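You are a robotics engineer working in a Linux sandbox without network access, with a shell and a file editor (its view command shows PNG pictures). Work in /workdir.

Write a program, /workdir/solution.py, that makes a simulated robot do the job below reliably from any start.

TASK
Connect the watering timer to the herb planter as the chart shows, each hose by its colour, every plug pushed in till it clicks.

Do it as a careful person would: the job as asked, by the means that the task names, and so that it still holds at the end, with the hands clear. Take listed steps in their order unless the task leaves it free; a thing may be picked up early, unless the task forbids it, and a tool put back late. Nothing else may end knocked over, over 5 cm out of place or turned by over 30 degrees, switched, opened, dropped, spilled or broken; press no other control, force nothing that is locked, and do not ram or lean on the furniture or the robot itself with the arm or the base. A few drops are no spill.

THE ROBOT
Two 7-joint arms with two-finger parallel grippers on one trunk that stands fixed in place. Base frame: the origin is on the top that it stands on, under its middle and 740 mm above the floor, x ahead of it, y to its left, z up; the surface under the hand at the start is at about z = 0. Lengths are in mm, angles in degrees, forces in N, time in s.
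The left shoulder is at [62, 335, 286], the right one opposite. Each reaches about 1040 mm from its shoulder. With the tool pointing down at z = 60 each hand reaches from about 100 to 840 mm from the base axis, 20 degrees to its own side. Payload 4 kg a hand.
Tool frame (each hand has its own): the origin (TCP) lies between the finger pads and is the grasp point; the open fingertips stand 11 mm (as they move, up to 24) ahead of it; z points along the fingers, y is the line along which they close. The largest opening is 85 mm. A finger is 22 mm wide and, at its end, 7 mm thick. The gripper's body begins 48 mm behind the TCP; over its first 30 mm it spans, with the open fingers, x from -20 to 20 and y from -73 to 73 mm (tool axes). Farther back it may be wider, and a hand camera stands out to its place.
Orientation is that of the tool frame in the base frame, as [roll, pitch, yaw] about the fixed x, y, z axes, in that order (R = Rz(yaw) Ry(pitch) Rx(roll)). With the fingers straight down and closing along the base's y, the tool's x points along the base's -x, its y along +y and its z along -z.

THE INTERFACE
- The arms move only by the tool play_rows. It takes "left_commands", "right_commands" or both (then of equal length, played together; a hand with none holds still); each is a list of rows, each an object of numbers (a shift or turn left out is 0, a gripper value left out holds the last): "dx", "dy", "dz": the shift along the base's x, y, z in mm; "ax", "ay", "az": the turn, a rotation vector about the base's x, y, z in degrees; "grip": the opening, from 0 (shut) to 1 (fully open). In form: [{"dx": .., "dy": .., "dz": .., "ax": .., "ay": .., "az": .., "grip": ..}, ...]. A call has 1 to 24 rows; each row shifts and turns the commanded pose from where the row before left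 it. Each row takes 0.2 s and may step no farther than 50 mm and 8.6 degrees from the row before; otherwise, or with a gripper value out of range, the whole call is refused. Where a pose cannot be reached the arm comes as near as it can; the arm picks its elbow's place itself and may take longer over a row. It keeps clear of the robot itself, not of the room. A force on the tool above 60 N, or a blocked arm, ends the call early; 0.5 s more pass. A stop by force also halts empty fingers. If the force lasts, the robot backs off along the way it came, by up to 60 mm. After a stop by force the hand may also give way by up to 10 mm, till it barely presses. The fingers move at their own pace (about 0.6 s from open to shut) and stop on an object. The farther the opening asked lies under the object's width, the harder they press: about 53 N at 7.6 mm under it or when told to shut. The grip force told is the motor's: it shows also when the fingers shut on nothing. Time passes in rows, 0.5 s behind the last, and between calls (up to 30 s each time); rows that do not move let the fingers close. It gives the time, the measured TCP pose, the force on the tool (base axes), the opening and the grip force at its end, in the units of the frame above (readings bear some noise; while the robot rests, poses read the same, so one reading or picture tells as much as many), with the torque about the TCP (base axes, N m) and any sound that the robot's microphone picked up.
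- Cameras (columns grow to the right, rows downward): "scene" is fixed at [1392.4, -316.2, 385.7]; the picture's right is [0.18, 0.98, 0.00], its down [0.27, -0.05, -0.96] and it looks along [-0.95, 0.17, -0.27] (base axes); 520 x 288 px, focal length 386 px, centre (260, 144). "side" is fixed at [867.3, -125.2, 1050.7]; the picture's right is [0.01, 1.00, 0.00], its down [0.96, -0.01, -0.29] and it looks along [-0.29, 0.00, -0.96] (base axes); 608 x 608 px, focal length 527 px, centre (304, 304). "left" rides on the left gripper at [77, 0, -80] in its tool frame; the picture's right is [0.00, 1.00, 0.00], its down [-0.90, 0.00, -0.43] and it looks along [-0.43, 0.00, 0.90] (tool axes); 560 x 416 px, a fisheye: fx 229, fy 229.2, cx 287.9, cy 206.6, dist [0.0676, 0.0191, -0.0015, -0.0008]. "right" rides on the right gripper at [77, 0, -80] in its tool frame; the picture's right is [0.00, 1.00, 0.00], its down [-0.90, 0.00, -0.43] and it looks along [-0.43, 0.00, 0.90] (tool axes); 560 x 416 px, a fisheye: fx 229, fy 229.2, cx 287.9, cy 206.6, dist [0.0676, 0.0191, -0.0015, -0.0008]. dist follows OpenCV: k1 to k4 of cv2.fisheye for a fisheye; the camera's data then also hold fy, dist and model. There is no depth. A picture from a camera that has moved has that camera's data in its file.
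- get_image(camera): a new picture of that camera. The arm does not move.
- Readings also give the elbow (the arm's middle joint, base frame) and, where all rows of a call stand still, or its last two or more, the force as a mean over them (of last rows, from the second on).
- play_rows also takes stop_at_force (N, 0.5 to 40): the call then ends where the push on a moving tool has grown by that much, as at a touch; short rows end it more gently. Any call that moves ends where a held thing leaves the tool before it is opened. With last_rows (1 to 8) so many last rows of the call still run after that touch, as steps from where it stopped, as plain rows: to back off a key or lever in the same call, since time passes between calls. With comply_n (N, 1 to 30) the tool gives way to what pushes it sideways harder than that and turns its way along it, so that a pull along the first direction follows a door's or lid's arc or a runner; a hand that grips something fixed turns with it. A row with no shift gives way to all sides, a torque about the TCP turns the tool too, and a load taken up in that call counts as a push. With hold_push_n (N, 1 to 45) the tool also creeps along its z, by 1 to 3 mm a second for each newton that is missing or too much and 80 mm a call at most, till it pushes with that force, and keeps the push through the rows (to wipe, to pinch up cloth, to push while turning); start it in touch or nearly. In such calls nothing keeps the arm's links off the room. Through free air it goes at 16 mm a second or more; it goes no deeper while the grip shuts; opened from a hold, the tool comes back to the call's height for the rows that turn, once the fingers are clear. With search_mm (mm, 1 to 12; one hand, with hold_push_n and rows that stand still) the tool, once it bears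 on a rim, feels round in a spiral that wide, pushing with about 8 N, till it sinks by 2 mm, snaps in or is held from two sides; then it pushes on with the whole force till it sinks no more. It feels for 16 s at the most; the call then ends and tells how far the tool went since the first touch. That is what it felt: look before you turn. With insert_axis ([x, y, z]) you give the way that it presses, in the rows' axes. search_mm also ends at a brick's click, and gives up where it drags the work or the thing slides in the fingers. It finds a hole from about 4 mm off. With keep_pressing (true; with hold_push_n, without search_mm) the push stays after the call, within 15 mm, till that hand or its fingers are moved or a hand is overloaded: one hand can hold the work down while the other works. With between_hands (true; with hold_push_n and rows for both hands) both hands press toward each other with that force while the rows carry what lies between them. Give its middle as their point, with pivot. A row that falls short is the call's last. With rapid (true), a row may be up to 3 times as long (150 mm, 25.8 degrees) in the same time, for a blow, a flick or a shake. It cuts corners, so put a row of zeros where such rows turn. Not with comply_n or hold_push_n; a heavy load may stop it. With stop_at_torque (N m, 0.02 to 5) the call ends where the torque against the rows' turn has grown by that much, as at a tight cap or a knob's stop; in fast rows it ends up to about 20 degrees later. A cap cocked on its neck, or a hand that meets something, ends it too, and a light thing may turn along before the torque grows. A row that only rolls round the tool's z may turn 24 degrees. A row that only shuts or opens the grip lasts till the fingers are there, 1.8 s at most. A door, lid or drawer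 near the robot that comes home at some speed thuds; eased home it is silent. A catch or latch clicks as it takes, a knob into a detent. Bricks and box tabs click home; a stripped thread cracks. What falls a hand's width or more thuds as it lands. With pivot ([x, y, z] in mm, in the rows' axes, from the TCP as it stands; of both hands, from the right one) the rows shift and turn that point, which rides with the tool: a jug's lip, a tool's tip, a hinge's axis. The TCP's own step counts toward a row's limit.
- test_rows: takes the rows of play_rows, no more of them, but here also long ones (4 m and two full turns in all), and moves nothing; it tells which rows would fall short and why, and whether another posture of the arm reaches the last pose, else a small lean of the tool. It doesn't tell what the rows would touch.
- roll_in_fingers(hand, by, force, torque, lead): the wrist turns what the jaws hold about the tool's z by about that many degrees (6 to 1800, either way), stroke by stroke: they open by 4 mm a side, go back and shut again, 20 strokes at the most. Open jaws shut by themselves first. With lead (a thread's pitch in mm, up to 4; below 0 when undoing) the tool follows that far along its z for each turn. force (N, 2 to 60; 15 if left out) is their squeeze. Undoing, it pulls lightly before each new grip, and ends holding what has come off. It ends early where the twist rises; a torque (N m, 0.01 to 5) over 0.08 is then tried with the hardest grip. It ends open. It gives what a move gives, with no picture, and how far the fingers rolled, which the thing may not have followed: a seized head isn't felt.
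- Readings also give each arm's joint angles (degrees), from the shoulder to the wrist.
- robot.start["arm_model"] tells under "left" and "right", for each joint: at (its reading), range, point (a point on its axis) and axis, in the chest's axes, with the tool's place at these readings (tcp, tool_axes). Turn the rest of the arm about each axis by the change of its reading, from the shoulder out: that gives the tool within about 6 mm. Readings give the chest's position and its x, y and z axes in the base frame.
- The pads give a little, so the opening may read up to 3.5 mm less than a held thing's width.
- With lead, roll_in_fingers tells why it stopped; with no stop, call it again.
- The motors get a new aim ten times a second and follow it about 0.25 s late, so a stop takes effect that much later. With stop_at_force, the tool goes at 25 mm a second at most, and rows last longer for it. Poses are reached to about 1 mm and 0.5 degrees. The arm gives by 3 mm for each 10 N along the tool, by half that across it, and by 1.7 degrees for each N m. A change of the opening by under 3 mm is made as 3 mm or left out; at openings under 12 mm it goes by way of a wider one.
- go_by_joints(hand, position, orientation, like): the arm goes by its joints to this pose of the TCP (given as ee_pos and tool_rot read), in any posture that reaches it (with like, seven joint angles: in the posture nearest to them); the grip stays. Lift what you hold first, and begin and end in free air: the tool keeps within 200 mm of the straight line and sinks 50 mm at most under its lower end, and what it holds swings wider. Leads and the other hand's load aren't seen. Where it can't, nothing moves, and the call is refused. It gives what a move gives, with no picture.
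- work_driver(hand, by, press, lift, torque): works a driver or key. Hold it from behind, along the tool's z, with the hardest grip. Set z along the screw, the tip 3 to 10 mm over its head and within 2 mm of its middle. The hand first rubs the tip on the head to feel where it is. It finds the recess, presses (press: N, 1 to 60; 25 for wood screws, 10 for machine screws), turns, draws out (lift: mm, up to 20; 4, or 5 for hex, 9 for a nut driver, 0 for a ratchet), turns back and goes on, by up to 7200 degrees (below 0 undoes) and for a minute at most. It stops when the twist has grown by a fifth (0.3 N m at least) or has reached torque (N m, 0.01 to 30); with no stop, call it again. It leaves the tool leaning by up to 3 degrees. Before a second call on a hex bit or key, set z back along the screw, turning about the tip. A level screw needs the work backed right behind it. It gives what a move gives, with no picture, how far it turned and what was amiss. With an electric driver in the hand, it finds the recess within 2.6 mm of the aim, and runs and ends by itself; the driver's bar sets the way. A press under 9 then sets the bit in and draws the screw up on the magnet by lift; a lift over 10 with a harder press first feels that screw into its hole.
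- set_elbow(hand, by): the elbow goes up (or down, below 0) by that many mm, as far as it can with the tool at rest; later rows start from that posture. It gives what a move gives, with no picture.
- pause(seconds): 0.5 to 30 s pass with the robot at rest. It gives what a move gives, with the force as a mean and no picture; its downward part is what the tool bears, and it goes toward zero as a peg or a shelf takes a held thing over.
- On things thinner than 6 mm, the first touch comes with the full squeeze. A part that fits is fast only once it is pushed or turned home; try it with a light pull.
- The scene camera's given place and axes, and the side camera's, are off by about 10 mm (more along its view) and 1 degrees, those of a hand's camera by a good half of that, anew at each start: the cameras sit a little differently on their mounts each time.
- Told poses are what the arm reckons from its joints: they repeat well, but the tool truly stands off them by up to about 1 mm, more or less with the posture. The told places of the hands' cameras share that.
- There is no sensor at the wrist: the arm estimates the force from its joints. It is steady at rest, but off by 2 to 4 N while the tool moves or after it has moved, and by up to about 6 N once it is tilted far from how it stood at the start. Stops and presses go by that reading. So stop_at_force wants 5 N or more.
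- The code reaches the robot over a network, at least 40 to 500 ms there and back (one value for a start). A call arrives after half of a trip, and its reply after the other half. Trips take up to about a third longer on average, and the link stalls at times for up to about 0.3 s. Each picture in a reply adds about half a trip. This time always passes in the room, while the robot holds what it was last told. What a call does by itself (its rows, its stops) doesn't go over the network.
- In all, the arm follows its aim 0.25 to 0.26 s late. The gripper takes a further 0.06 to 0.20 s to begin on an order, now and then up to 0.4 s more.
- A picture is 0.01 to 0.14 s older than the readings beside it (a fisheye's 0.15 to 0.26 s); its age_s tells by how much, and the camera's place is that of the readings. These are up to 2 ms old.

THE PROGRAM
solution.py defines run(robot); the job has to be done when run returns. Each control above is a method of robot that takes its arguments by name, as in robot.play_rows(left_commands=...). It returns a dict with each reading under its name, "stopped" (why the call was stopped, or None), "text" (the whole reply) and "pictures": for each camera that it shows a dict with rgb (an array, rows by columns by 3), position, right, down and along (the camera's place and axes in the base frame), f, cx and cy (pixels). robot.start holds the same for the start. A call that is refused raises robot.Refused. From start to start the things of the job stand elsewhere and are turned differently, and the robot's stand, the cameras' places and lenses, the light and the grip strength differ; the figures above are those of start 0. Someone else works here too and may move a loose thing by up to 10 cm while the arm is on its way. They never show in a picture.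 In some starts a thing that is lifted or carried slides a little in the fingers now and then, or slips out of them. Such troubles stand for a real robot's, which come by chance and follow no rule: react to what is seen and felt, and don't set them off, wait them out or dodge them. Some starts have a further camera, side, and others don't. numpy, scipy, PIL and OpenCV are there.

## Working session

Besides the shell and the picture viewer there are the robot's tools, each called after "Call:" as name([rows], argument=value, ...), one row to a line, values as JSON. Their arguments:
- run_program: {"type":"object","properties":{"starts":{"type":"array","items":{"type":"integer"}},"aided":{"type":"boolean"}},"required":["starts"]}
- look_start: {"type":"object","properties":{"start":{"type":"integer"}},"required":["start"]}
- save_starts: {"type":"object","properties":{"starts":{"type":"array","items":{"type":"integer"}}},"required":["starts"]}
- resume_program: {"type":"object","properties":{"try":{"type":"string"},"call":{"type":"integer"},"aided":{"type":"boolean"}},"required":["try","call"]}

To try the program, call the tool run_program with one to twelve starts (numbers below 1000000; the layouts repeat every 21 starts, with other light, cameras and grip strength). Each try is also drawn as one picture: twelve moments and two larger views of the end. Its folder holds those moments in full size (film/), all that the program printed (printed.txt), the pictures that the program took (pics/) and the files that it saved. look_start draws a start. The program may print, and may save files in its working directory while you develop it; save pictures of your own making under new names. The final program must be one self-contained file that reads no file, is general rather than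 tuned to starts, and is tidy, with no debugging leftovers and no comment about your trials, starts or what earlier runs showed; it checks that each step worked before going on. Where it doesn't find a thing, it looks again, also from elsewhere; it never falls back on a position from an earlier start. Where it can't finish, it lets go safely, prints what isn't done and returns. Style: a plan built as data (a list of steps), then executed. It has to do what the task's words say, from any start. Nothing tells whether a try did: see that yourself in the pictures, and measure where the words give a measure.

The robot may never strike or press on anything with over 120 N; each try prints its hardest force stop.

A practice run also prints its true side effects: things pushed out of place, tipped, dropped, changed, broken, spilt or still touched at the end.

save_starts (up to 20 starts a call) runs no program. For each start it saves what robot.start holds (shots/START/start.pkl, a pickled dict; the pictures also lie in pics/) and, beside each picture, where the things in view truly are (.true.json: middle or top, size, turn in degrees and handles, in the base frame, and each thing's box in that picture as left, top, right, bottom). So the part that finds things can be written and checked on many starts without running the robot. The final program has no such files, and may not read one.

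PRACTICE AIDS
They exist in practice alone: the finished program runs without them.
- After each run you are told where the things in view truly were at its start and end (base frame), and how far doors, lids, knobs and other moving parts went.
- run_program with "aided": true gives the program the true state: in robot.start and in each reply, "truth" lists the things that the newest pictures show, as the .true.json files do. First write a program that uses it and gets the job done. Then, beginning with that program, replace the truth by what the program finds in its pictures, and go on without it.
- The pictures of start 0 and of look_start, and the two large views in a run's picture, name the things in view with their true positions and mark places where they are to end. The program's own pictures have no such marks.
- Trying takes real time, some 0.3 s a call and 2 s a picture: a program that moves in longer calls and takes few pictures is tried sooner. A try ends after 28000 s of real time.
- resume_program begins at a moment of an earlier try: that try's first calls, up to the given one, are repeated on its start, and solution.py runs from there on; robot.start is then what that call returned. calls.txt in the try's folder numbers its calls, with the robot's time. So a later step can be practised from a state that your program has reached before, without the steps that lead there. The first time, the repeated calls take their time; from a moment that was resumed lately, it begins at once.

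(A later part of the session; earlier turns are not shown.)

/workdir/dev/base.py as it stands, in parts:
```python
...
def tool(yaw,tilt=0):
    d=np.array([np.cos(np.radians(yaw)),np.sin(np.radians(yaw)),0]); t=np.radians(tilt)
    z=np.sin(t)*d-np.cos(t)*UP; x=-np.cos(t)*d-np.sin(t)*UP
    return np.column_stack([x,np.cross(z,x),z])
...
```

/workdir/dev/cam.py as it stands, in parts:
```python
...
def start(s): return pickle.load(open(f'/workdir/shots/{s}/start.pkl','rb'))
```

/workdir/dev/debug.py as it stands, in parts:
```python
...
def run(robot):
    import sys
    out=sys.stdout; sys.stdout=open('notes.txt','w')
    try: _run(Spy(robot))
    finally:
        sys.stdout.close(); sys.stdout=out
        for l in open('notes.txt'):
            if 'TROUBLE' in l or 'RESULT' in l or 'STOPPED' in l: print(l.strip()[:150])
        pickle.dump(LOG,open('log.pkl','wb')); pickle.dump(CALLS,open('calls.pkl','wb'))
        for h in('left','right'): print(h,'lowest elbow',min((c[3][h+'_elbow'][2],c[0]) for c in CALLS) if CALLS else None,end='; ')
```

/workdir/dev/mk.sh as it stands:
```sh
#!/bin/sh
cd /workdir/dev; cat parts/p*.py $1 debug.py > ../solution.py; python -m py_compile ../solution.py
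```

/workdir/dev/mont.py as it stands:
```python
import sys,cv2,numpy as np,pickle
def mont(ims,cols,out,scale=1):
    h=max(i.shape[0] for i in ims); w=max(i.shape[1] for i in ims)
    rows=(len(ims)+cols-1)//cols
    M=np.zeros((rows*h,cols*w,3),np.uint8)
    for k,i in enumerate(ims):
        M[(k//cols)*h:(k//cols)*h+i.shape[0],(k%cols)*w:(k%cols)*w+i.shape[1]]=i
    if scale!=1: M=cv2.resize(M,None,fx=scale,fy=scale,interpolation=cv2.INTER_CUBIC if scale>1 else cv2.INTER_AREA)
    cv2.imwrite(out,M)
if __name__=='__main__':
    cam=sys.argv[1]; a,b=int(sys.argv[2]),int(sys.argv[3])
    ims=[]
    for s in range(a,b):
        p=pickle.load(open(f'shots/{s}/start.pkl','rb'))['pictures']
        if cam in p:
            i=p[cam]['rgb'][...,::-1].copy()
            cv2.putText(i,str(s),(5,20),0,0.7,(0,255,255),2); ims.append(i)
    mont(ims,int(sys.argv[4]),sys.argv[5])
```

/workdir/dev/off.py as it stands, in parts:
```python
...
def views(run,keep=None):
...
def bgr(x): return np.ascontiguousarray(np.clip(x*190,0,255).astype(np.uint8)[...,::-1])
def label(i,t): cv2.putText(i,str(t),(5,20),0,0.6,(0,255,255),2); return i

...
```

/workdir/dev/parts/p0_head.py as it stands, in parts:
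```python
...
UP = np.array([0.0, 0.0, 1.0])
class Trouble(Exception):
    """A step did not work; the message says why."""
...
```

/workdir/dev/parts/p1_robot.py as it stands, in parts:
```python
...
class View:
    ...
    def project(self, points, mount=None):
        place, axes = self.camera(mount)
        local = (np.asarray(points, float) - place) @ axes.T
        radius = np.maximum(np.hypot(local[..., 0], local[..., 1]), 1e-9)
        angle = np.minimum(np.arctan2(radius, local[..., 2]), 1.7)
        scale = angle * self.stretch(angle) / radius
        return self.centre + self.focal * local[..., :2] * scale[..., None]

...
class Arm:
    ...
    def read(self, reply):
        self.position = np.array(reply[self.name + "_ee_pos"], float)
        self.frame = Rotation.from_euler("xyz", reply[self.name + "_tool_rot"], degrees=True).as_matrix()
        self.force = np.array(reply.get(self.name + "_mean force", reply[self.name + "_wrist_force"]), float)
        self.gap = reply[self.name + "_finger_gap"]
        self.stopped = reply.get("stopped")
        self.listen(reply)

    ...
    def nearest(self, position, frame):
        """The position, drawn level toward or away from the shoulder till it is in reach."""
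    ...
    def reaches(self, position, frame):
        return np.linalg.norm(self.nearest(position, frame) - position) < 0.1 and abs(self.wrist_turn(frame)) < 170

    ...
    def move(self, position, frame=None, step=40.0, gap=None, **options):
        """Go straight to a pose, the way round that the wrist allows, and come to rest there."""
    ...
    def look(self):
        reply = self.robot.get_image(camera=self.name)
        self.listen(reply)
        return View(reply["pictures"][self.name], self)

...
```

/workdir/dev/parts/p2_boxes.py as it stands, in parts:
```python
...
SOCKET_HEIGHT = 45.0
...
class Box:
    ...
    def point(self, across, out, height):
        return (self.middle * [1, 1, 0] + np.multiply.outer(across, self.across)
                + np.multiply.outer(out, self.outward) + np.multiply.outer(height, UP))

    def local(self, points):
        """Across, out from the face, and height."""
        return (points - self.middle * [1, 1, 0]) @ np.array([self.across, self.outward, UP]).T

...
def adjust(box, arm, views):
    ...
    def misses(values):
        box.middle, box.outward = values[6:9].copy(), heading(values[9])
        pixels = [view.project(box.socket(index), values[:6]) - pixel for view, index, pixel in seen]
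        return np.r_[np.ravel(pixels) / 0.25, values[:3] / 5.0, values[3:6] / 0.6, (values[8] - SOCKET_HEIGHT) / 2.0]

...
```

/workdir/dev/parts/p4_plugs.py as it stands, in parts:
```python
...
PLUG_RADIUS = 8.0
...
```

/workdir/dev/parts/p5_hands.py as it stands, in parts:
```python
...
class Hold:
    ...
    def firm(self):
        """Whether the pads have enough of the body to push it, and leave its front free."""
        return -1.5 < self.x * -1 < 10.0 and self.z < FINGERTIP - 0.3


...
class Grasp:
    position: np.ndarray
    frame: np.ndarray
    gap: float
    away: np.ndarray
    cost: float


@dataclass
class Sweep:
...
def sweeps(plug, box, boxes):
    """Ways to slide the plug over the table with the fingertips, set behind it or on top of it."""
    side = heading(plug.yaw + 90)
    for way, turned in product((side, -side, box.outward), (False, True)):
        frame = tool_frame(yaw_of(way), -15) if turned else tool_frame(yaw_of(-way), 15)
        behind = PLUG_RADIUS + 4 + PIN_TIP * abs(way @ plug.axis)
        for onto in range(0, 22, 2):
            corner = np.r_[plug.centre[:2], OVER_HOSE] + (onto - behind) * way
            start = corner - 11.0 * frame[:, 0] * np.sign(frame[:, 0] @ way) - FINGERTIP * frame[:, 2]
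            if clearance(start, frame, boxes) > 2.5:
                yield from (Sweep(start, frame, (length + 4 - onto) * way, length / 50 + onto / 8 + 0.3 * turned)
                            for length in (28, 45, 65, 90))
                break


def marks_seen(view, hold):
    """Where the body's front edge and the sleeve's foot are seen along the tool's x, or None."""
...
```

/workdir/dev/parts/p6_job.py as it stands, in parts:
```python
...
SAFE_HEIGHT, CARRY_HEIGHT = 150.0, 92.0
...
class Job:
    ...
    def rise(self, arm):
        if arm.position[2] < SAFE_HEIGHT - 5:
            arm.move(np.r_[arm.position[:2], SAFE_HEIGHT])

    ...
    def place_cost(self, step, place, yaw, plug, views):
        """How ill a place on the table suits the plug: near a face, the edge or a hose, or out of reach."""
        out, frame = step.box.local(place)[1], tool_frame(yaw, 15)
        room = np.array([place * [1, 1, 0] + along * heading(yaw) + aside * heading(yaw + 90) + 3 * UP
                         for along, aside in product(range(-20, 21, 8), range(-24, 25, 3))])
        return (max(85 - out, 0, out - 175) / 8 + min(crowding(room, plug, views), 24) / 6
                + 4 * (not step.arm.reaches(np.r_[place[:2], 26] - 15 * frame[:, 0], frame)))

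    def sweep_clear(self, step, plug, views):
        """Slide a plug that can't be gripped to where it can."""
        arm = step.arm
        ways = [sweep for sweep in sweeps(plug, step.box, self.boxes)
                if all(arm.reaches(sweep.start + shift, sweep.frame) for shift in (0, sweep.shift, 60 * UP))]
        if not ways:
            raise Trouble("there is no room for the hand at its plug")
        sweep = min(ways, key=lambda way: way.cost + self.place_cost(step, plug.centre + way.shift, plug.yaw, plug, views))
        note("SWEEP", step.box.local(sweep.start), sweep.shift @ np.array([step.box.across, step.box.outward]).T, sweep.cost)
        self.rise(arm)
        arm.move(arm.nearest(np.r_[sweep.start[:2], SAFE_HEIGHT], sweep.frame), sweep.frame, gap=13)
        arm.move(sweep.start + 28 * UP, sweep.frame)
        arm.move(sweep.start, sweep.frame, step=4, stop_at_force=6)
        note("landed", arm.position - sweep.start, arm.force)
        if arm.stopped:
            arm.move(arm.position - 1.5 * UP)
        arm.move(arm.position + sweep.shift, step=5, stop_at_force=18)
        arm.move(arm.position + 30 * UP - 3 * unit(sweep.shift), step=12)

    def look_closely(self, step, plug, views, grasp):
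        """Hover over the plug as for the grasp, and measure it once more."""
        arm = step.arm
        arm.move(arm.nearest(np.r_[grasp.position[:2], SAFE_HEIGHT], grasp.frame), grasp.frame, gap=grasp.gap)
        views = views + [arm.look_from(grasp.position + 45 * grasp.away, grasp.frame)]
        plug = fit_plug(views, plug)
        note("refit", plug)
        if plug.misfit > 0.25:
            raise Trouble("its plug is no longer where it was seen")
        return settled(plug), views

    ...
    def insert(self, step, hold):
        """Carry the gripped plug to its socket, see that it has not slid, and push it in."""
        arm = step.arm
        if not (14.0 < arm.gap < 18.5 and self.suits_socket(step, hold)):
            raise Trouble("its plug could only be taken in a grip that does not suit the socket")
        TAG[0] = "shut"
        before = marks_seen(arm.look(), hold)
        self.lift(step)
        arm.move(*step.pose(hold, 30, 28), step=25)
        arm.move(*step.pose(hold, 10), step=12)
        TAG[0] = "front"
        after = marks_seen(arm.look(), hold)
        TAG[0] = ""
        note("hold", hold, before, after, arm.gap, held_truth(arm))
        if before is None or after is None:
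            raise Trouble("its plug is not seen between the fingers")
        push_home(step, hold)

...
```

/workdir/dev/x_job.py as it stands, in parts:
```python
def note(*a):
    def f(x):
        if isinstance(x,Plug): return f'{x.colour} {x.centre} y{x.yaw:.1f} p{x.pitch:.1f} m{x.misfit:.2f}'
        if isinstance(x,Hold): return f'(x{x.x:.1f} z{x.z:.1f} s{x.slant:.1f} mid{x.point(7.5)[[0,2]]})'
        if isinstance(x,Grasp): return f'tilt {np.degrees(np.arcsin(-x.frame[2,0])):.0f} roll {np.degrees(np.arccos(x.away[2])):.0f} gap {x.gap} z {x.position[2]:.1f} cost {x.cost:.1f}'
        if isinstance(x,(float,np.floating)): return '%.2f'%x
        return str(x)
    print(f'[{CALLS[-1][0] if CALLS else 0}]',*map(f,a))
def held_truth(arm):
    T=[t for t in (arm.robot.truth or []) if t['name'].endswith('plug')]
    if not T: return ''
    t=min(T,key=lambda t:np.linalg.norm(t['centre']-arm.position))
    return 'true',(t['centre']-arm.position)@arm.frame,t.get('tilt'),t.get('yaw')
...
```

View /workdir/runs/014_start4/film.png

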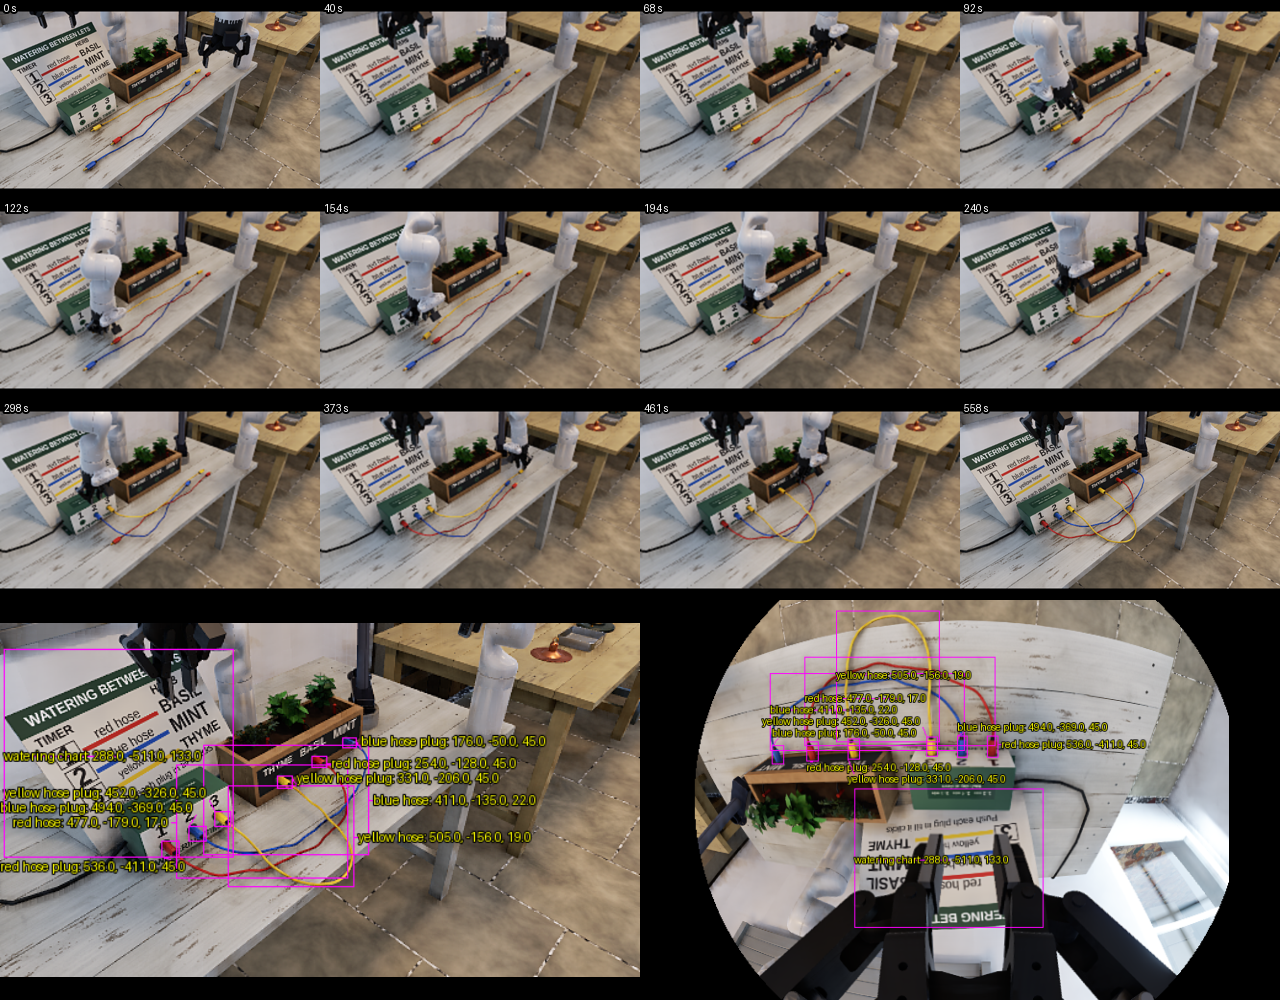

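```bash
cd /workdir; sed -n '/^\[94\]/,/^\[140\]/p' runs/014_start4/notes.txt | cut -c1-120; for r in 4 16; do grep -B1 "heard snap" runs/014_start$r/notes.txt | grep push; done; grep hold runs/014_start16/notes.txt; cd dev; cat > t16.py <<'E'
from off import *
import sys
ims=[]
for run in sys.argv[1:]:
    V=[v for v in views(run,lambda e:e['tag'] in('shut','front'))]
    for v in V:
        c=v.project(v.tcp+v.tool@[0,0,20]).round()
        im=bgr(cv2.getRectSubPix(v.rgb,(56,110),(float(c[0]),float(c[1]))))
        ims.append(label(cv2.resize(im,None,fx=3,fy=3,interpolation=cv2.INTER_CUBIC),v.no))
mont(ims,12,'a.png')
E
OMP_NUM_THREADS=1 python t16.py 014_start4 014_start16
```

```text
[94] hold (x-2.1 z20.3 s15.0 mid[-9.3 22.3]) [-28.4   4.2] [-29.    4.2] 16.00 ('true', array([-9.4, -0.5, 20.5]), 93, 6
[99] push d -2.6 u -0.7 z 0.6 | pitch -0.1 yaw -0.1 roll -0.4 | Fn 0.0 Fu 0.0 Fz 0.0
[100] push d 0.7 u -0.5 z 0.0 | pitch 0.2 yaw 0.3 roll 0.0 | Fn 0.4 Fu 0.5 Fz 0.7
[101] push d 1.0 u 0.0 z 0.0 | pitch 0.2 yaw -0.3 roll 0.4 | Fn 4.7 Fu 0.8 Fz -0.9
[102] push d 0.9 u 0.0 z 0.1 | pitch 0.5 yaw 0.0 roll 0.1 | Fn 7.6 Fu -0.2 Fz -1.8
[103] push d 0.9 u 0.0 z 0.1 | pitch 0.5 yaw -0.3 roll -0.1 | Fn 13.1 Fu 1.0 Fz -2.3
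[108] push d -3.4 u -0.2 z 0.0 | pitch -0.4 yaw 0.3 roll 0.2 | Fn 0.0 Fu 0.0 Fz 0.0
[109] push d -0.3 u 0.1 z -0.8 | pitch 0.0 yaw 0.2 roll -0.2 | Fn 1.8 Fu -0.5 Fz 0.2
[110] push d 0.9 u 0.3 z 0.0 | pitch 0.5 yaw -0.3 roll 0.2 | Fn 4.3 Fu -0.6 Fz 0.7
[111] push d 0.9 u 0.3 z 0.2 | pitch 0.4 yaw -0.0 roll 0.3 | Fn 8.6 Fu -1.5 Fz 1.4
[112] push d 0.9 u 0.3 z 0.1 | pitch 0.3 yaw -0.3 roll 0.1 | Fn 13.0 Fu -2.7 Fz -0.4
[113] push d 0.9 u 0.3 z 0.1 | pitch 0.5 yaw -0.3 roll -0.2 | Fn 17.5 Fu -2.7 Fz -1.5
[117] push d -2.3 u -0.3 z 0.1 | pitch 0.1 yaw -0.1 roll 0.4 | Fn 0.0 Fu 0.0 Fz 0.0
[118] push d 0.4 u 0.2 z 0.2 | pitch -0.2 yaw 0.4 roll 0.1 | Fn 0.8 Fu -0.1 Fz 1.9
[119] push d 2.6 u -0.2 z -0.6 | pitch 0.1 yaw -0.1 roll -0.3 | Fn 0.0 Fu -1.3 Fz 1.1
[120] push d 3.5 u 0.4 z 0.5 | pitch 0.2 yaw -0.3 roll 0.1 | Fn 3.0 Fu -1.0 Fz -1.1
[121] push d 4.1 u 0.4 z 0.5 | pitch 0.2 yaw -0.0 roll 0.2 | Fn 6.5 Fu -0.5 Fz -1.7
[122] push d 4.7 u 0.2 z 0.2 | pitch -0.1 yaw -0.3 roll 0.0 | Fn 7.9 Fu -0.3 Fz 0.4
[123] push d 5.2 u 0.3 z 0.4 | pitch -0.1 yaw -0.1 roll -0.2 | Fn 11.0 Fu -0.3 Fz 0.8
[124] push d 8.3 u 0.5 z 0.1 | pitch 0.1 yaw 0.0 roll 0.4 | Fn 13.4 Fu -0.1 Fz -3.0
[125] push d 8.4 u 0.4 z 0.1 | pitch -0.2 yaw 0.2 roll 0.2 | Fn 14.9 Fu -0.4 Fz -2.1
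[126] push d 8.8 u 0.5 z 0.1 | pitch 0.2 yaw -0.3 roll -0.2 | Fn 19.0 Fu 0.0 Fz -4.0
[127] push d 9.0 u 0.5 z 0.0 | pitch -0.3 yaw 0.1 roll -0.2 | Fn 22.3 Fu 0.2 Fz -3.0
[128] push d 9.3 u 0.1 z 0.2 | pitch -0.1 yaw -0.0 roll 0.2 | Fn 24.8 Fu -0.6 Fz -3.7
[129] push d 9.4 u 0.1 z 0.3 | pitch 0.1 yaw -0.0 roll 0.2 | Fn 28.1 Fu 0.8 Fz -1.9
[130] push d 9.9 u 0.2 z 0.2 | pitch 0.0 yaw -0.2 roll -0.1 | Fn 30.5 Fu 0.3 Fz -0.3
[131] push d 10.0 u 0.1 z 0.2 | pitch 0.0 yaw -0.2 roll -0.0 | Fn 34.7 Fu -0.2 Fz -1.4
[132] push d 11.5 u 0.2 z 0.4 | pitch 0.1 yaw -0.1 roll -0.0 | Fn 34.4 Fu 0.2 Fz -1.7
   [133] heard snap
[133] push d 14.0 u 0.4 z -0.0 | pitch -0.2 yaw 0.1 roll -0.2 | Fn 35.8 Fu 0.6 Fz 0.7
[140] STEP the blue hose into the middle socket of the timer
[132] push d 11.5 u 0.2 z 0.4 | pitch 0.1 yaw -0.1 roll -0.0 | Fn 34.4 Fu 0.2 Fz -1.7
[174] push d 11.1 u 0.5 z 1.1 | pitch 0.3 yaw -0.1 roll 0.3 | Fn 27.1 Fu 0.8 Fz -1.1
[210] push d 10.7 u 0.4 z 0.8 | pitch -0.1 yaw -0.1 roll -0.1 | Fn 21.2 Fu 0.4 Fz -1.3
[252] push d 10.9 u 0.2 z 0.8 | pitch 0.1 yaw -0.1 roll -0.1 | Fn 26.4 Fu 2.1 Fz 0.5
[296] push d 11.0 u -0.1 z 0.6 | pitch -0.2 yaw -0.4 roll -0.2 | Fn 33.6 Fu 3.5 Fz 3.4
[335] push d 10.9 u 0.1 z 0.1 | pitch 0.4 yaw 0.1 roll -0.2 | Fn 36.3 Fu 2.7 Fz 3.1
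[76] push d 10.9 u 0.2 z -1.0 | pitch -0.3 yaw 0.1 roll 0.1 | Fn 25.2 Fu 0.6 Fz -1.0
[116] push d 10.4 u 0.4 z -0.8 | pitch 0.1 yaw -0.2 roll -0.0 | Fn 31.4 Fu 0.2 Fz -0.8
[152] push d 11.5 u 0.5 z -0.9 | pitch -0.5 yaw -0.1 roll -0.3 | Fn 18.8 Fu 0.9 Fz -0.8
[266] push d 10.4 u 0.2 z -0.1 | pitch -0.2 yaw -0.1 roll 0.0 | Fn 20.8 Fu 4.2 Fz 1.3
[300] push d 11.2 u 0.5 z 0.2 | pitch -0.1 yaw -0.3 roll 0.0 | Fn 21.8 Fu 2.2 Fz 0.2
[61] hold (x-2.2 z19.8 s14.9 mid[-9.5 21.8]) [-23.2   5.2] [-24.6   5.2] 16.10 ('true', array([-9., -0., 21.]), 90, 135.0)
[98] hold (x-2.1 z20.6 s15.0 mid[-9.3 22.6]) [-22.4   4.8] [-24.   5.] 16.10 ('true', array([-9.2,  0. , 22.5]), 90, 135.0)
[139] hold (x0.9 z18.6 s10.7 mid[-6.5 19.9]) [-20.6  10. ] [-21.2  10.2] 16.30 ('true', array([-5.7, -0.1, 19.2]), 90, 135.0)
[253] hold (x-2.9 z20.4 s15.3 mid[-10.1  22.4]) [-23.8   5.2] [-24.6   5. ] 17.20 ('true', array([-9.1,  0.6, 21.6]), 90, -46.0)
[287] hold (x-3.0 z20.4 s14.9 mid[-10.3  22.3]) [-23.6   5.6] [-25.2   4.8] 17.20 ('true', array([-8.8,  0.4, 21.4]), 90, -46.0)
```

View /workdir/dev/a.png

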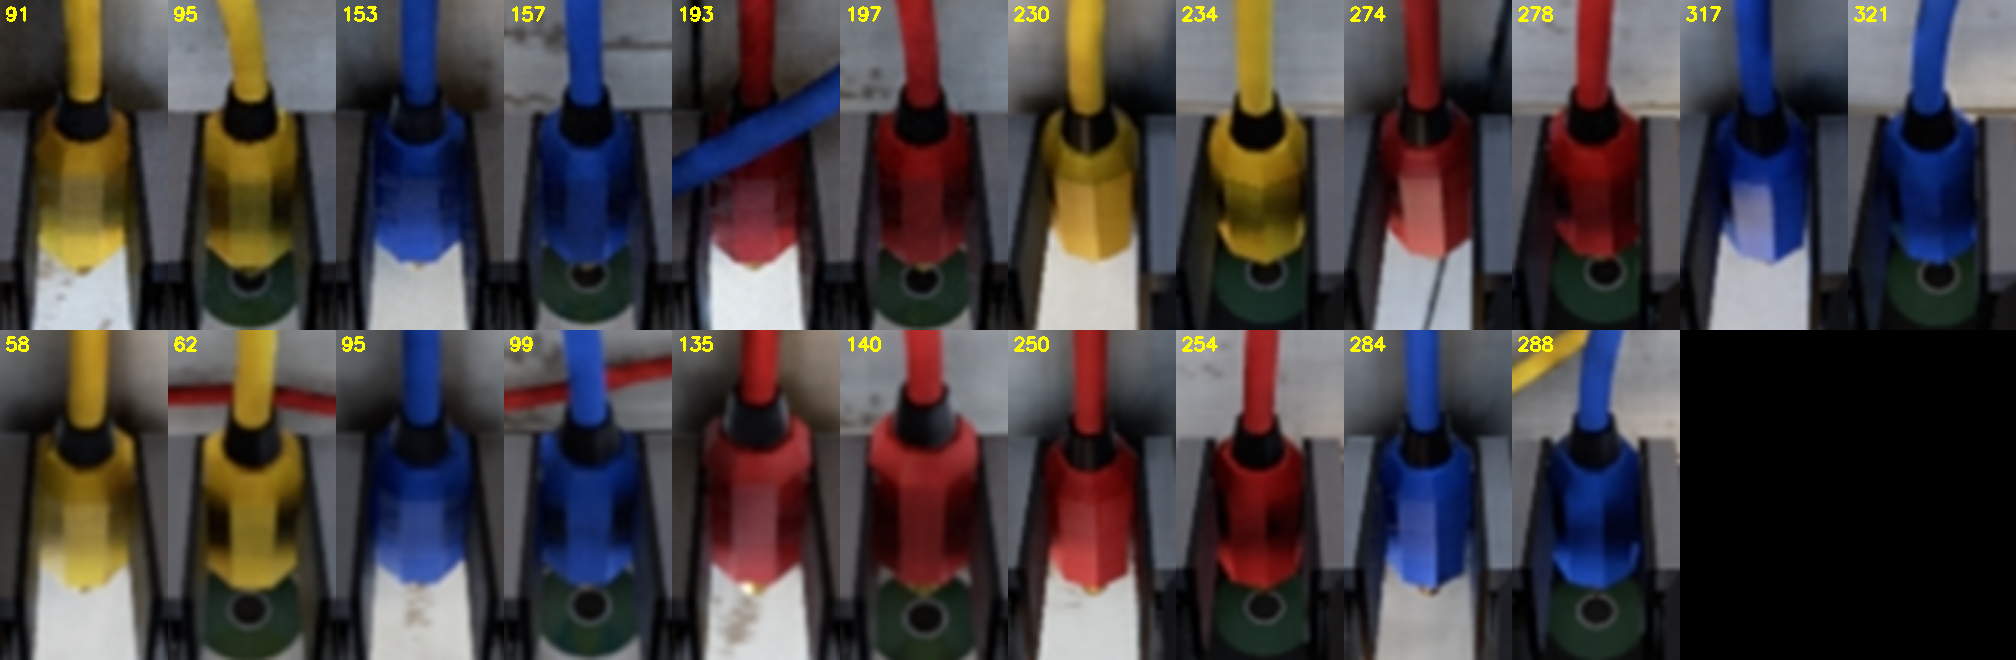

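```bash
cd /workdir/dev; python - <<'E'
p='parts/p2_boxes.py'; s=open(p).read()
s=s.replace("(values[8] - SOCKET_HEIGHT) / 2.0","(values[8] - SOCKET_HEIGHT) / 0.2")
open(p,'w').write(s)
p='parts/p5_hands.py'; s=open(p).read()
s=s.replace('''    frame: np.ndarray
    shift: np.ndarray
    cost: float
''','''    frame: np.ndarray
    way: np.ndarray
    length: float
    goal: np.ndarray
    cost: float
''')
s=s.replace("for onto in range(0, 22, 2):","for onto in range(0, 32, 2):")
s=s.replace('''                yield from (Sweep(start, frame, (length + 4 - onto) * way, length / 50 + onto / 8 + 0.3 * turned)
                            for length in (28, 45, 65, 90))
''','''                for gain in (28, 45, 65, 90):
                    yield Sweep(start, frame, way, gain + 4 - onto, plug.centre + gain * way, gain / 50 + onto / 8 + 0.3 * turned)
''')
s=s.replace("-1.5 < self.x * -1 < 10.0","-10.0 < self.x < 1.5")
s+='''def marks_of(view, hold):
    """Where these marks belong with the plug held like this."""
    camera = (view.place - view.tcp) @ view.tool
    points = np.array([hold.point(15, PLUG_RADIUS), hold.point(-15, 4.5)])
    return camera[0] + (points[:, 0] - camera[0]) * (hold.z - camera[2]) / (points[:, 2] - camera[2])


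'''
open(p,'w').write(s)
p='parts/p6_job.py'; s=open(p).read()
a=s.index('    def sweep_clear'); b=s.index('    def look_closely')
s=s[:a]+'''    def sweep_clear(self, step, plug, views):
        """Slide a plug that can't be gripped to where it can; from a face it is first rolled out."""
        arm = step.arm
        options = [sweep for sweep in sweeps(plug, step.box, self.boxes) if sweep.length > 10
                   and all(arm.reaches(sweep.start + shift, sweep.frame) for shift in (0, sweep.length * sweep.way, 60 * UP))]
        if not options:
            raise Trouble("there is no room for the hand at its plug")
        sweep = min(options, key=lambda option: option.cost + self.place_cost(step, option.goal, plug.yaw, plug, views))
        note("SWEEP", step.box.local(sweep.start), step.box.local(sweep.goal), sweep.cost)
        self.rise(arm)
        arm.move(arm.nearest(np.r_[sweep.start[:2], SAFE_HEIGHT], sweep.frame), sweep.frame, gap=13)
        for _ in range(5):
            arm.move(sweep.start + 20 * UP, sweep.frame)
            arm.move(sweep.start, sweep.frame, step=4, stop_at_force=6)
            note("landed", arm.position - sweep.start, arm.force)
            if arm.position[2] < sweep.start[2] + 3.5:
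                arm.move(sweep.start + sweep.length * sweep.way, sweep.frame, step=5, stop_at_force=18)
                break
            arm.move(arm.position - 1.5 * UP)
            arm.move(arm.position + 24 * sweep.way - 5.5 * UP, step=4, stop_at_force=20)
            arm.move(np.r_[arm.position[:2], sweep.start[2] + 20])
        arm.move(arm.position + 30 * UP - 3 * sweep.way, step=12)

'''+s[b:]
s=s.replace('''        after = marks_seen(arm.look(), hold)
''','''        view = arm.look()
        after = marks_seen(view, hold)
''').replace('note("hold", hold, before, after, arm.gap, held_truth(arm))','''m = marks_of(view, hold); note("hold", hold, None if before is None else before - m, None if after is None else after - m, arm.gap, held_truth(arm))''')
open(p,'w').write(s)
p='debug.py'; s=open(p).read()
s=s.replace("if 'TROUBLE' in l or 'RESULT' in l or 'STOPPED' in l: print(l.strip()[:150])","if 'TROUBLE' in l or 'RESULT' in l: print(l.strip().replace('TROUBLE ','')[:90])")
s=s.replace("        for h in('left','right'): print(h,'lowest elbow',min((c[3][h+'_elbow'][2],c[0]) for c in CALLS) if CALLS else None,end='; ')\n","")
open(p,'w').write(s)
E
./mk.sh x_job.py && echo ok
```

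```text
ok
```

Call:
run_program(starts=[37,7,10,2,3,5], aided=true)

```text
start 37: the program ran to its end; ended at 1381 s after 901 calls; force stops 0; side effects: none; picture: runs/015_start37/film.png
truly, at the start (base frame, mm): red hose middle [404.0, -230.0, 5.0]; red hose plug middle [616.0, -445.0, 8.0], turned -129.0 degrees; red hose plug middle [194.0, -14.0, 8.0], turned -125.0 degrees; blue hose middle [469.0, -107.0, 3.0]; blue hose plug middle [695.0, -314.0, 8.0], turned -132.0 degrees; blue hose plug middle [242.0, 100.0, 8.0], turned -132.0 degrees; yellow hose middle [465.0, -273.0, 3.0]; yellow hose plug middle [700.0, -470.0, 8.0], turned -130.0 degrees; yellow hose plug middle [223.0, -86.0, 8.0], turned -125.0 degrees; watering chart middle [277.0, -581.0, 133.0], turned 123.0 degrees
truly, at the end (base frame, mm): red hose middle [467.0, -180.0, 17.0]; red hose plug middle [536.0, -411.0, 45.0], turned 135.0 degrees; red hose plug middle [254.0, -128.0, 45.0], turned -45.0 degrees; blue hose middle [416.0, -134.0, 23.0]; blue hose plug middle [494.0, -369.0, 45.0], turned 136.0 degrees; blue hose plug middle [176.0, -51.0, 45.0], turned -46.0 degrees; yellow hose middle [388.0, -116.0, 15.0]; yellow hose plug middle [452.0, -326.0, 45.0], turned -45.0 degrees; yellow hose plug middle [127.0, 4.0, 9.0], turned 84.0 degrees
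[94] the right arm was stopped in row 2 (right hand): the arm was blocked; the commanded p
[141] the right arm was stopped in row 4 (right hand): the held thing left the tool; the c
[220] the plug did not click
[239] its plug could only be taken in a grip that does not suit the socket
[258] its plug could only be taken in a grip that does not suit the socket
[277] its plug could only be taken in a grip that does not suit the socket
[314] its plug lay too close to something else
[444] its plug could only be taken in a grip that does not suit the socket
[522] its plug lay too close to something else
[558] its plug lay too close to something else
[594] its plug lay too close to something else
[630] its plug lay too close to something else
[666] its plug lay too close to something else
[702] its plug lay too close to something else
[738] its plug lay too close to something else
[774] its plug lay too close to something else
[810] its plug lay too close to something else
RESULT [True, True, True, False, True, True]

start 7: the program ran to its end; ended at 985 s after 763 calls; force stops 0; side effects: none; picture: runs/015_start7/film.png
truly, at the start (base frame, mm): red hose middle [567.0, -124.0, 7.0]; red hose plug middle [807.0, -309.0, 8.0], turned -121.0 degrees; red hose plug middle [369.0, 105.0, 8.0], turned -152.0 degrees; blue hose middle [516.0, -29.0, 6.0]; blue hose plug middle [691.0, -279.0, 10.0], turned -59.0 degrees; blue hose plug middle [315.0, 204.0, 8.0], turned -151.0 degrees; yellow hose middle [514.0, -41.0, 5.0]; yellow hose plug middle [784.0, -122.0, -22.0], turned -92.0 degrees; yellow hose plug middle [275.0, 139.0, 8.0], turned -127.0 degrees; watering chart middle [298.0, -491.0, 133.0], turned 134.0 degrees
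truly, at the end (base frame, mm): red hose middle [511.0, 64.0, -77.0]; red hose plug middle [571.0, 98.0, -346.0], turned -120.0 degrees; red hose plug middle [324.0, -58.0, 45.0], turned -44.0 degrees; blue hose middle [727.0, -148.0, -83.0]; blue hose plug middle [565.0, -298.0, 45.0], turned 135.0 degrees; yellow hose middle [522.0, 59.0, -79.0]; yellow hose plug middle [559.0, 118.0, -347.0], turned -86.0 degrees; yellow hose plug middle [405.0, -132.0, 45.0], turned -43.0 degrees; watering chart middle [298.0, -491.0, 133.0], turned 134.0 degrees
[52] there is no room for the hand at its plug
[59] there is no room for the hand at its plug
[66] there is no room for the hand at its plug
[73] there is no room for the hand at its plug
[80] there is no room for the hand at its plug
[87] there is no room for the hand at its plug
[94] there is no room for the hand at its plug
[101] there is no room for the hand at its plug
[108] there is no room for the hand at its plug
[172] the right arm was stopped in row 2 (right hand): the arm was blocked; the commanded 
[235] the right arm was stopped in row 2 (right hand): the arm was blocked; the commanded 
[303] the right arm was stopped in row 2 (right hand): the arm was blocked; the commanded 
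[350] there is no room for the hand at its plug
[357] there is no room for the hand at its plug
[364] there is no room for the hand at its plug
[371] there is no room for the hand at its plug
[378] there is no room for the hand at its plug
[385] there is no room for the hand at its plug
[392] there is no room for the hand at its plug
[399] there is no room for the hand at its plug
[406] there is no room for the hand at its plug
[455] the left arm was stopped in row 2 (left hand): the arm was blocked; the commanded po
[500] the left arm was stopped in row 5 (left hand): the arm was blocked; the commanded po
[514] its plug was not found
[527] its plug was not found
[540] its plug was not found
[553] its plug was not found
[566] its plug was not found
[579] its plug was not found
[592] its plug was not found
[643] its plug was not found
[656] its plug was not found
[669] its plug was not found
[682] its plug was not found
[695] its plug was not found
[708] its plug was not found
[721] its plug was not found
[734] its plug was not found
[747] its plug was not found
RESULT [False, True, False, False, True, False]

start 10: the program ran to its end; ended at 501 s after 366 calls; force stops 0; side effects: none; picture: runs/015_start10/film.png
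truly, at the start (base frame, mm): red hose middle [369.0, -135.0, 3.0]; red hose plug middle [548.0, -379.0, 8.0], turned -137.0 degrees; red hose plug middle [190.0, 111.0, 8.0], turned -142.0 degrees; blue hose middle [474.0, -207.0, 5.0]; blue hose plug middle [619.0, -465.0, 8.0], turned -159.0 degrees; blue hose plug middle [242.0, -20.0, 8.0], turned -117.0 degrees; yellow hose middle [404.0, -210.0, 6.0]; yellow hose plug middle [649.0, -393.0, 8.0], turned -136.0 degrees; yellow hose plug middle [173.0, -13.0, 8.0], turned -143.0 degrees; watering chart middle [316.0, -544.0, 133.0], turned 138.0 degrees
truly, at the end (base frame, mm): red hose middle [478.0, -178.0, 18.0]; red hose plug middle [536.0, -411.0, 45.0], turned 135.0 degrees; red hose plug middle [254.0, -128.0, 45.0], turned -45.0 degrees; blue hose middle [412.0, -135.0, 20.0]; blue hose plug middle [494.0, -369.0, 45.0], turned 135.0 degrees; blue hose plug middle [176.0, -51.0, 45.0], turned -45.0 degrees; yellow hose middle [368.0, -113.0, 11.0]; yellow hose plug middle [452.0, -326.0, 45.0], turned 135.0 degrees; yellow hose plug middle [106.0, 16.0, 9.0], turned -112.0 degrees; watering chart middle [316.0, -544.0, 133.0], turned 138.0 degrees
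[104] its plug could only be taken in a grip that does not suit the socket
[157] its plug lay too close to something else
[205] there is no room for the hand at its plug
[212] there is no room for the hand at its plug
[219] there is no room for the hand at its plug
[226] there is no room for the hand at its plug
[233] there is no room for the hand at its plug
[240] there is no room for the hand at its plug
[247] there is no room for the hand at its plug
[254] there is no room for the hand at its plug
[261] there is no room for the hand at its plug
[314] its plug lay too close to something else
RESULT [True, True, True, False, True, True]

start 2: the program ran to its end; ended at 736 s after 527 calls; force stops 0; side effects: none; picture: runs/015_start2/film.png
truly, at the start (base frame, mm): red hose middle [339.0, -114.0, 3.0]; red hose plug middle [528.0, -355.0, 8.0], turned -142.0 degrees; red hose plug middle [150.0, 127.0, 8.0], turned -142.0 degrees; blue hose middle [457.0, -83.0, 3.0]; blue hose plug middle [655.0, -317.0, 8.0], turned -140.0 degrees; blue hose plug middle [258.0, 150.0, 8.0], turned -140.0 degrees; yellow hose middle [539.0, -148.0, 3.0]; yellow hose plug middle [745.0, -376.0, 8.0], turned -138.0 degrees; yellow hose plug middle [334.0, 79.0, 8.0], turned -138.0 degrees; watering chart middle [243.0, -573.0, 133.0], turned 146.0 degrees
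truly, at the end (base frame, mm): red hose middle [429.0, -176.0, 12.0]; red hose plug middle [561.0, -422.0, 9.0], turned -145.0 degrees; red hose plug middle [253.0, -128.0, 45.0], turned -45.0 degrees; blue hose middle [389.0, -127.0, 16.0]; blue hose plug middle [494.0, -369.0, 45.0], turned 135.0 degrees; blue hose plug middle [176.0, -50.0, 45.0], turned -45.0 degrees; yellow hose middle [499.0, -151.0, 20.0]; yellow hose plug middle [452.0, -326.0, 45.0], turned 135.0 degrees; yellow hose plug middle [331.0, -206.0, 45.0], turned -45.0 degrees
[159] its plug lay too close to something else
[189] its plug was not found
[218] its plug was not found
[247] its plug was not found
[276] its plug was not found
[305] its plug was not found
[334] its plug was not found
[363] its plug was not found
[392] its plug was not found
RESULT [True, True, False, True, True, True]

start 3: the program ran to its end; ended at 503 s after 374 calls; force stops 0; side effects: none; picture: runs/015_start3/film.png
truly, at the start (base frame, mm): red hose middle [519.0, -201.0, 5.0]; red hose plug middle [778.0, -340.0, 8.0], turned -103.0 degrees; red hose plug middle [298.0, 5.0, 8.0], turned -131.0 degrees; blue hose middle [544.0, -157.0, 3.0]; blue hose plug middle [723.0, -404.0, 8.0], turned -146.0 degrees; blue hose plug middle [341.0, 72.0, 8.0], turned -139.0 degrees; yellow hose middle [451.0, -95.0, 5.0]; yellow hose plug middle [712.0, -250.0, 8.0], turned -115.0 degrees; yellow hose plug middle [205.0, 87.0, 8.0], turned -126.0 degrees; watering chart middle [395.0, -538.0, 133.0], turned 149.0 degrees
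truly, at the end (base frame, mm): red hose middle [552.0, -118.0, 22.0]; red hose plug middle [607.0, -340.0, 45.0], turned -45.0 degrees; red hose plug middle [324.0, -58.0, 45.0], turned 135.0 degrees; blue hose middle [486.0, -67.0, 21.0]; blue hose plug middle [565.0, -298.0, 45.0], turned 135.0 degrees; blue hose plug middle [247.0, 20.0, 45.0], turned -45.0 degrees; yellow hose middle [435.0, -35.0, 13.0]; yellow hose plug middle [522.0, -255.0, 45.0], turned 136.0 degrees; yellow hose plug middle [178.0, 108.0, 9.0], turned -114.0 degrees; watering chart middle [395.0, -538.0, 133.0], turned 149.0 degrees
[137] its plug could only be taken in a grip that does not suit the socket
[193] there is no room for the hand at its plug
[200] there is no room for the hand at its plug
[207] there is no room for the hand at its plug
[214] there is no room for the hand at its plug
[221] there is no room for the hand at its plug
[228] there is no room for the hand at its plug
[235] there is no room for the hand at its plug
[242] there is no room for the hand at its plug
[249] there is no room for the hand at its plug
[262] its plug lay too close to something else
[281] its plug could only be taken in a grip that does not suit the socket
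RESULT [True, True, True, False, True, True]

start 5: the program ran to its end; ended at 570 s after 400 calls; force stops 1, the hardest at 90 N; side effects: none; picture: runs/015_start5/film.png
truly, at the start (base frame, mm): red hose middle [413.0, -172.0, 3.0]; red hose plug middle [583.0, -426.0, 8.0], turned -146.0 degrees; red hose plug middle [245.0, 83.0, 8.0], turned -141.0 degrees; blue hose middle [481.0, -102.0, 4.0]; blue hose plug middle [642.0, -354.0, 8.0], turned -160.0 degrees; blue hose plug middle [283.0, 128.0, 8.0], turned -142.0 degrees; yellow hose middle [489.0, -159.0, 5.0]; yellow hose plug middle [735.0, -335.0, 8.0], turned -123.0 degrees; yellow hose plug middle [238.0, 9.0, 8.0], turned -114.0 degrees; watering chart middle [363.0, -624.0, 133.0], turned 123.0 degrees
truly, at the end (base frame, mm): red hose middle [479.0, -179.0, 18.0]; red hose plug middle [536.0, -411.0, 45.0], turned 135.0 degrees; red hose plug middle [254.0, -128.0, 45.0], turned -45.0 degrees; blue hose middle [413.0, -133.0, 28.0]; blue hose plug middle [494.0, -369.0, 45.0], turned 136.0 degrees; blue hose plug middle [176.0, -51.0, 45.0], turned -45.0 degrees; yellow hose middle [488.0, -145.0, 19.0]; yellow hose plug middle [452.0, -326.0, 45.0], turned 135.0 degrees; yellow hose plug middle [331.0, -206.0, 45.0], turned -45.0 degrees
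[97] the right arm was stopped in row 2 (right hand): the arm was blocked; the commanded p
[187] the right arm was stopped in row 4 (right hand): the force on the tool passed its li
[222] its plug lay too close to something else
[236] its plug lay too close to something else
RESULT [True, True, True, True, True, True]
```

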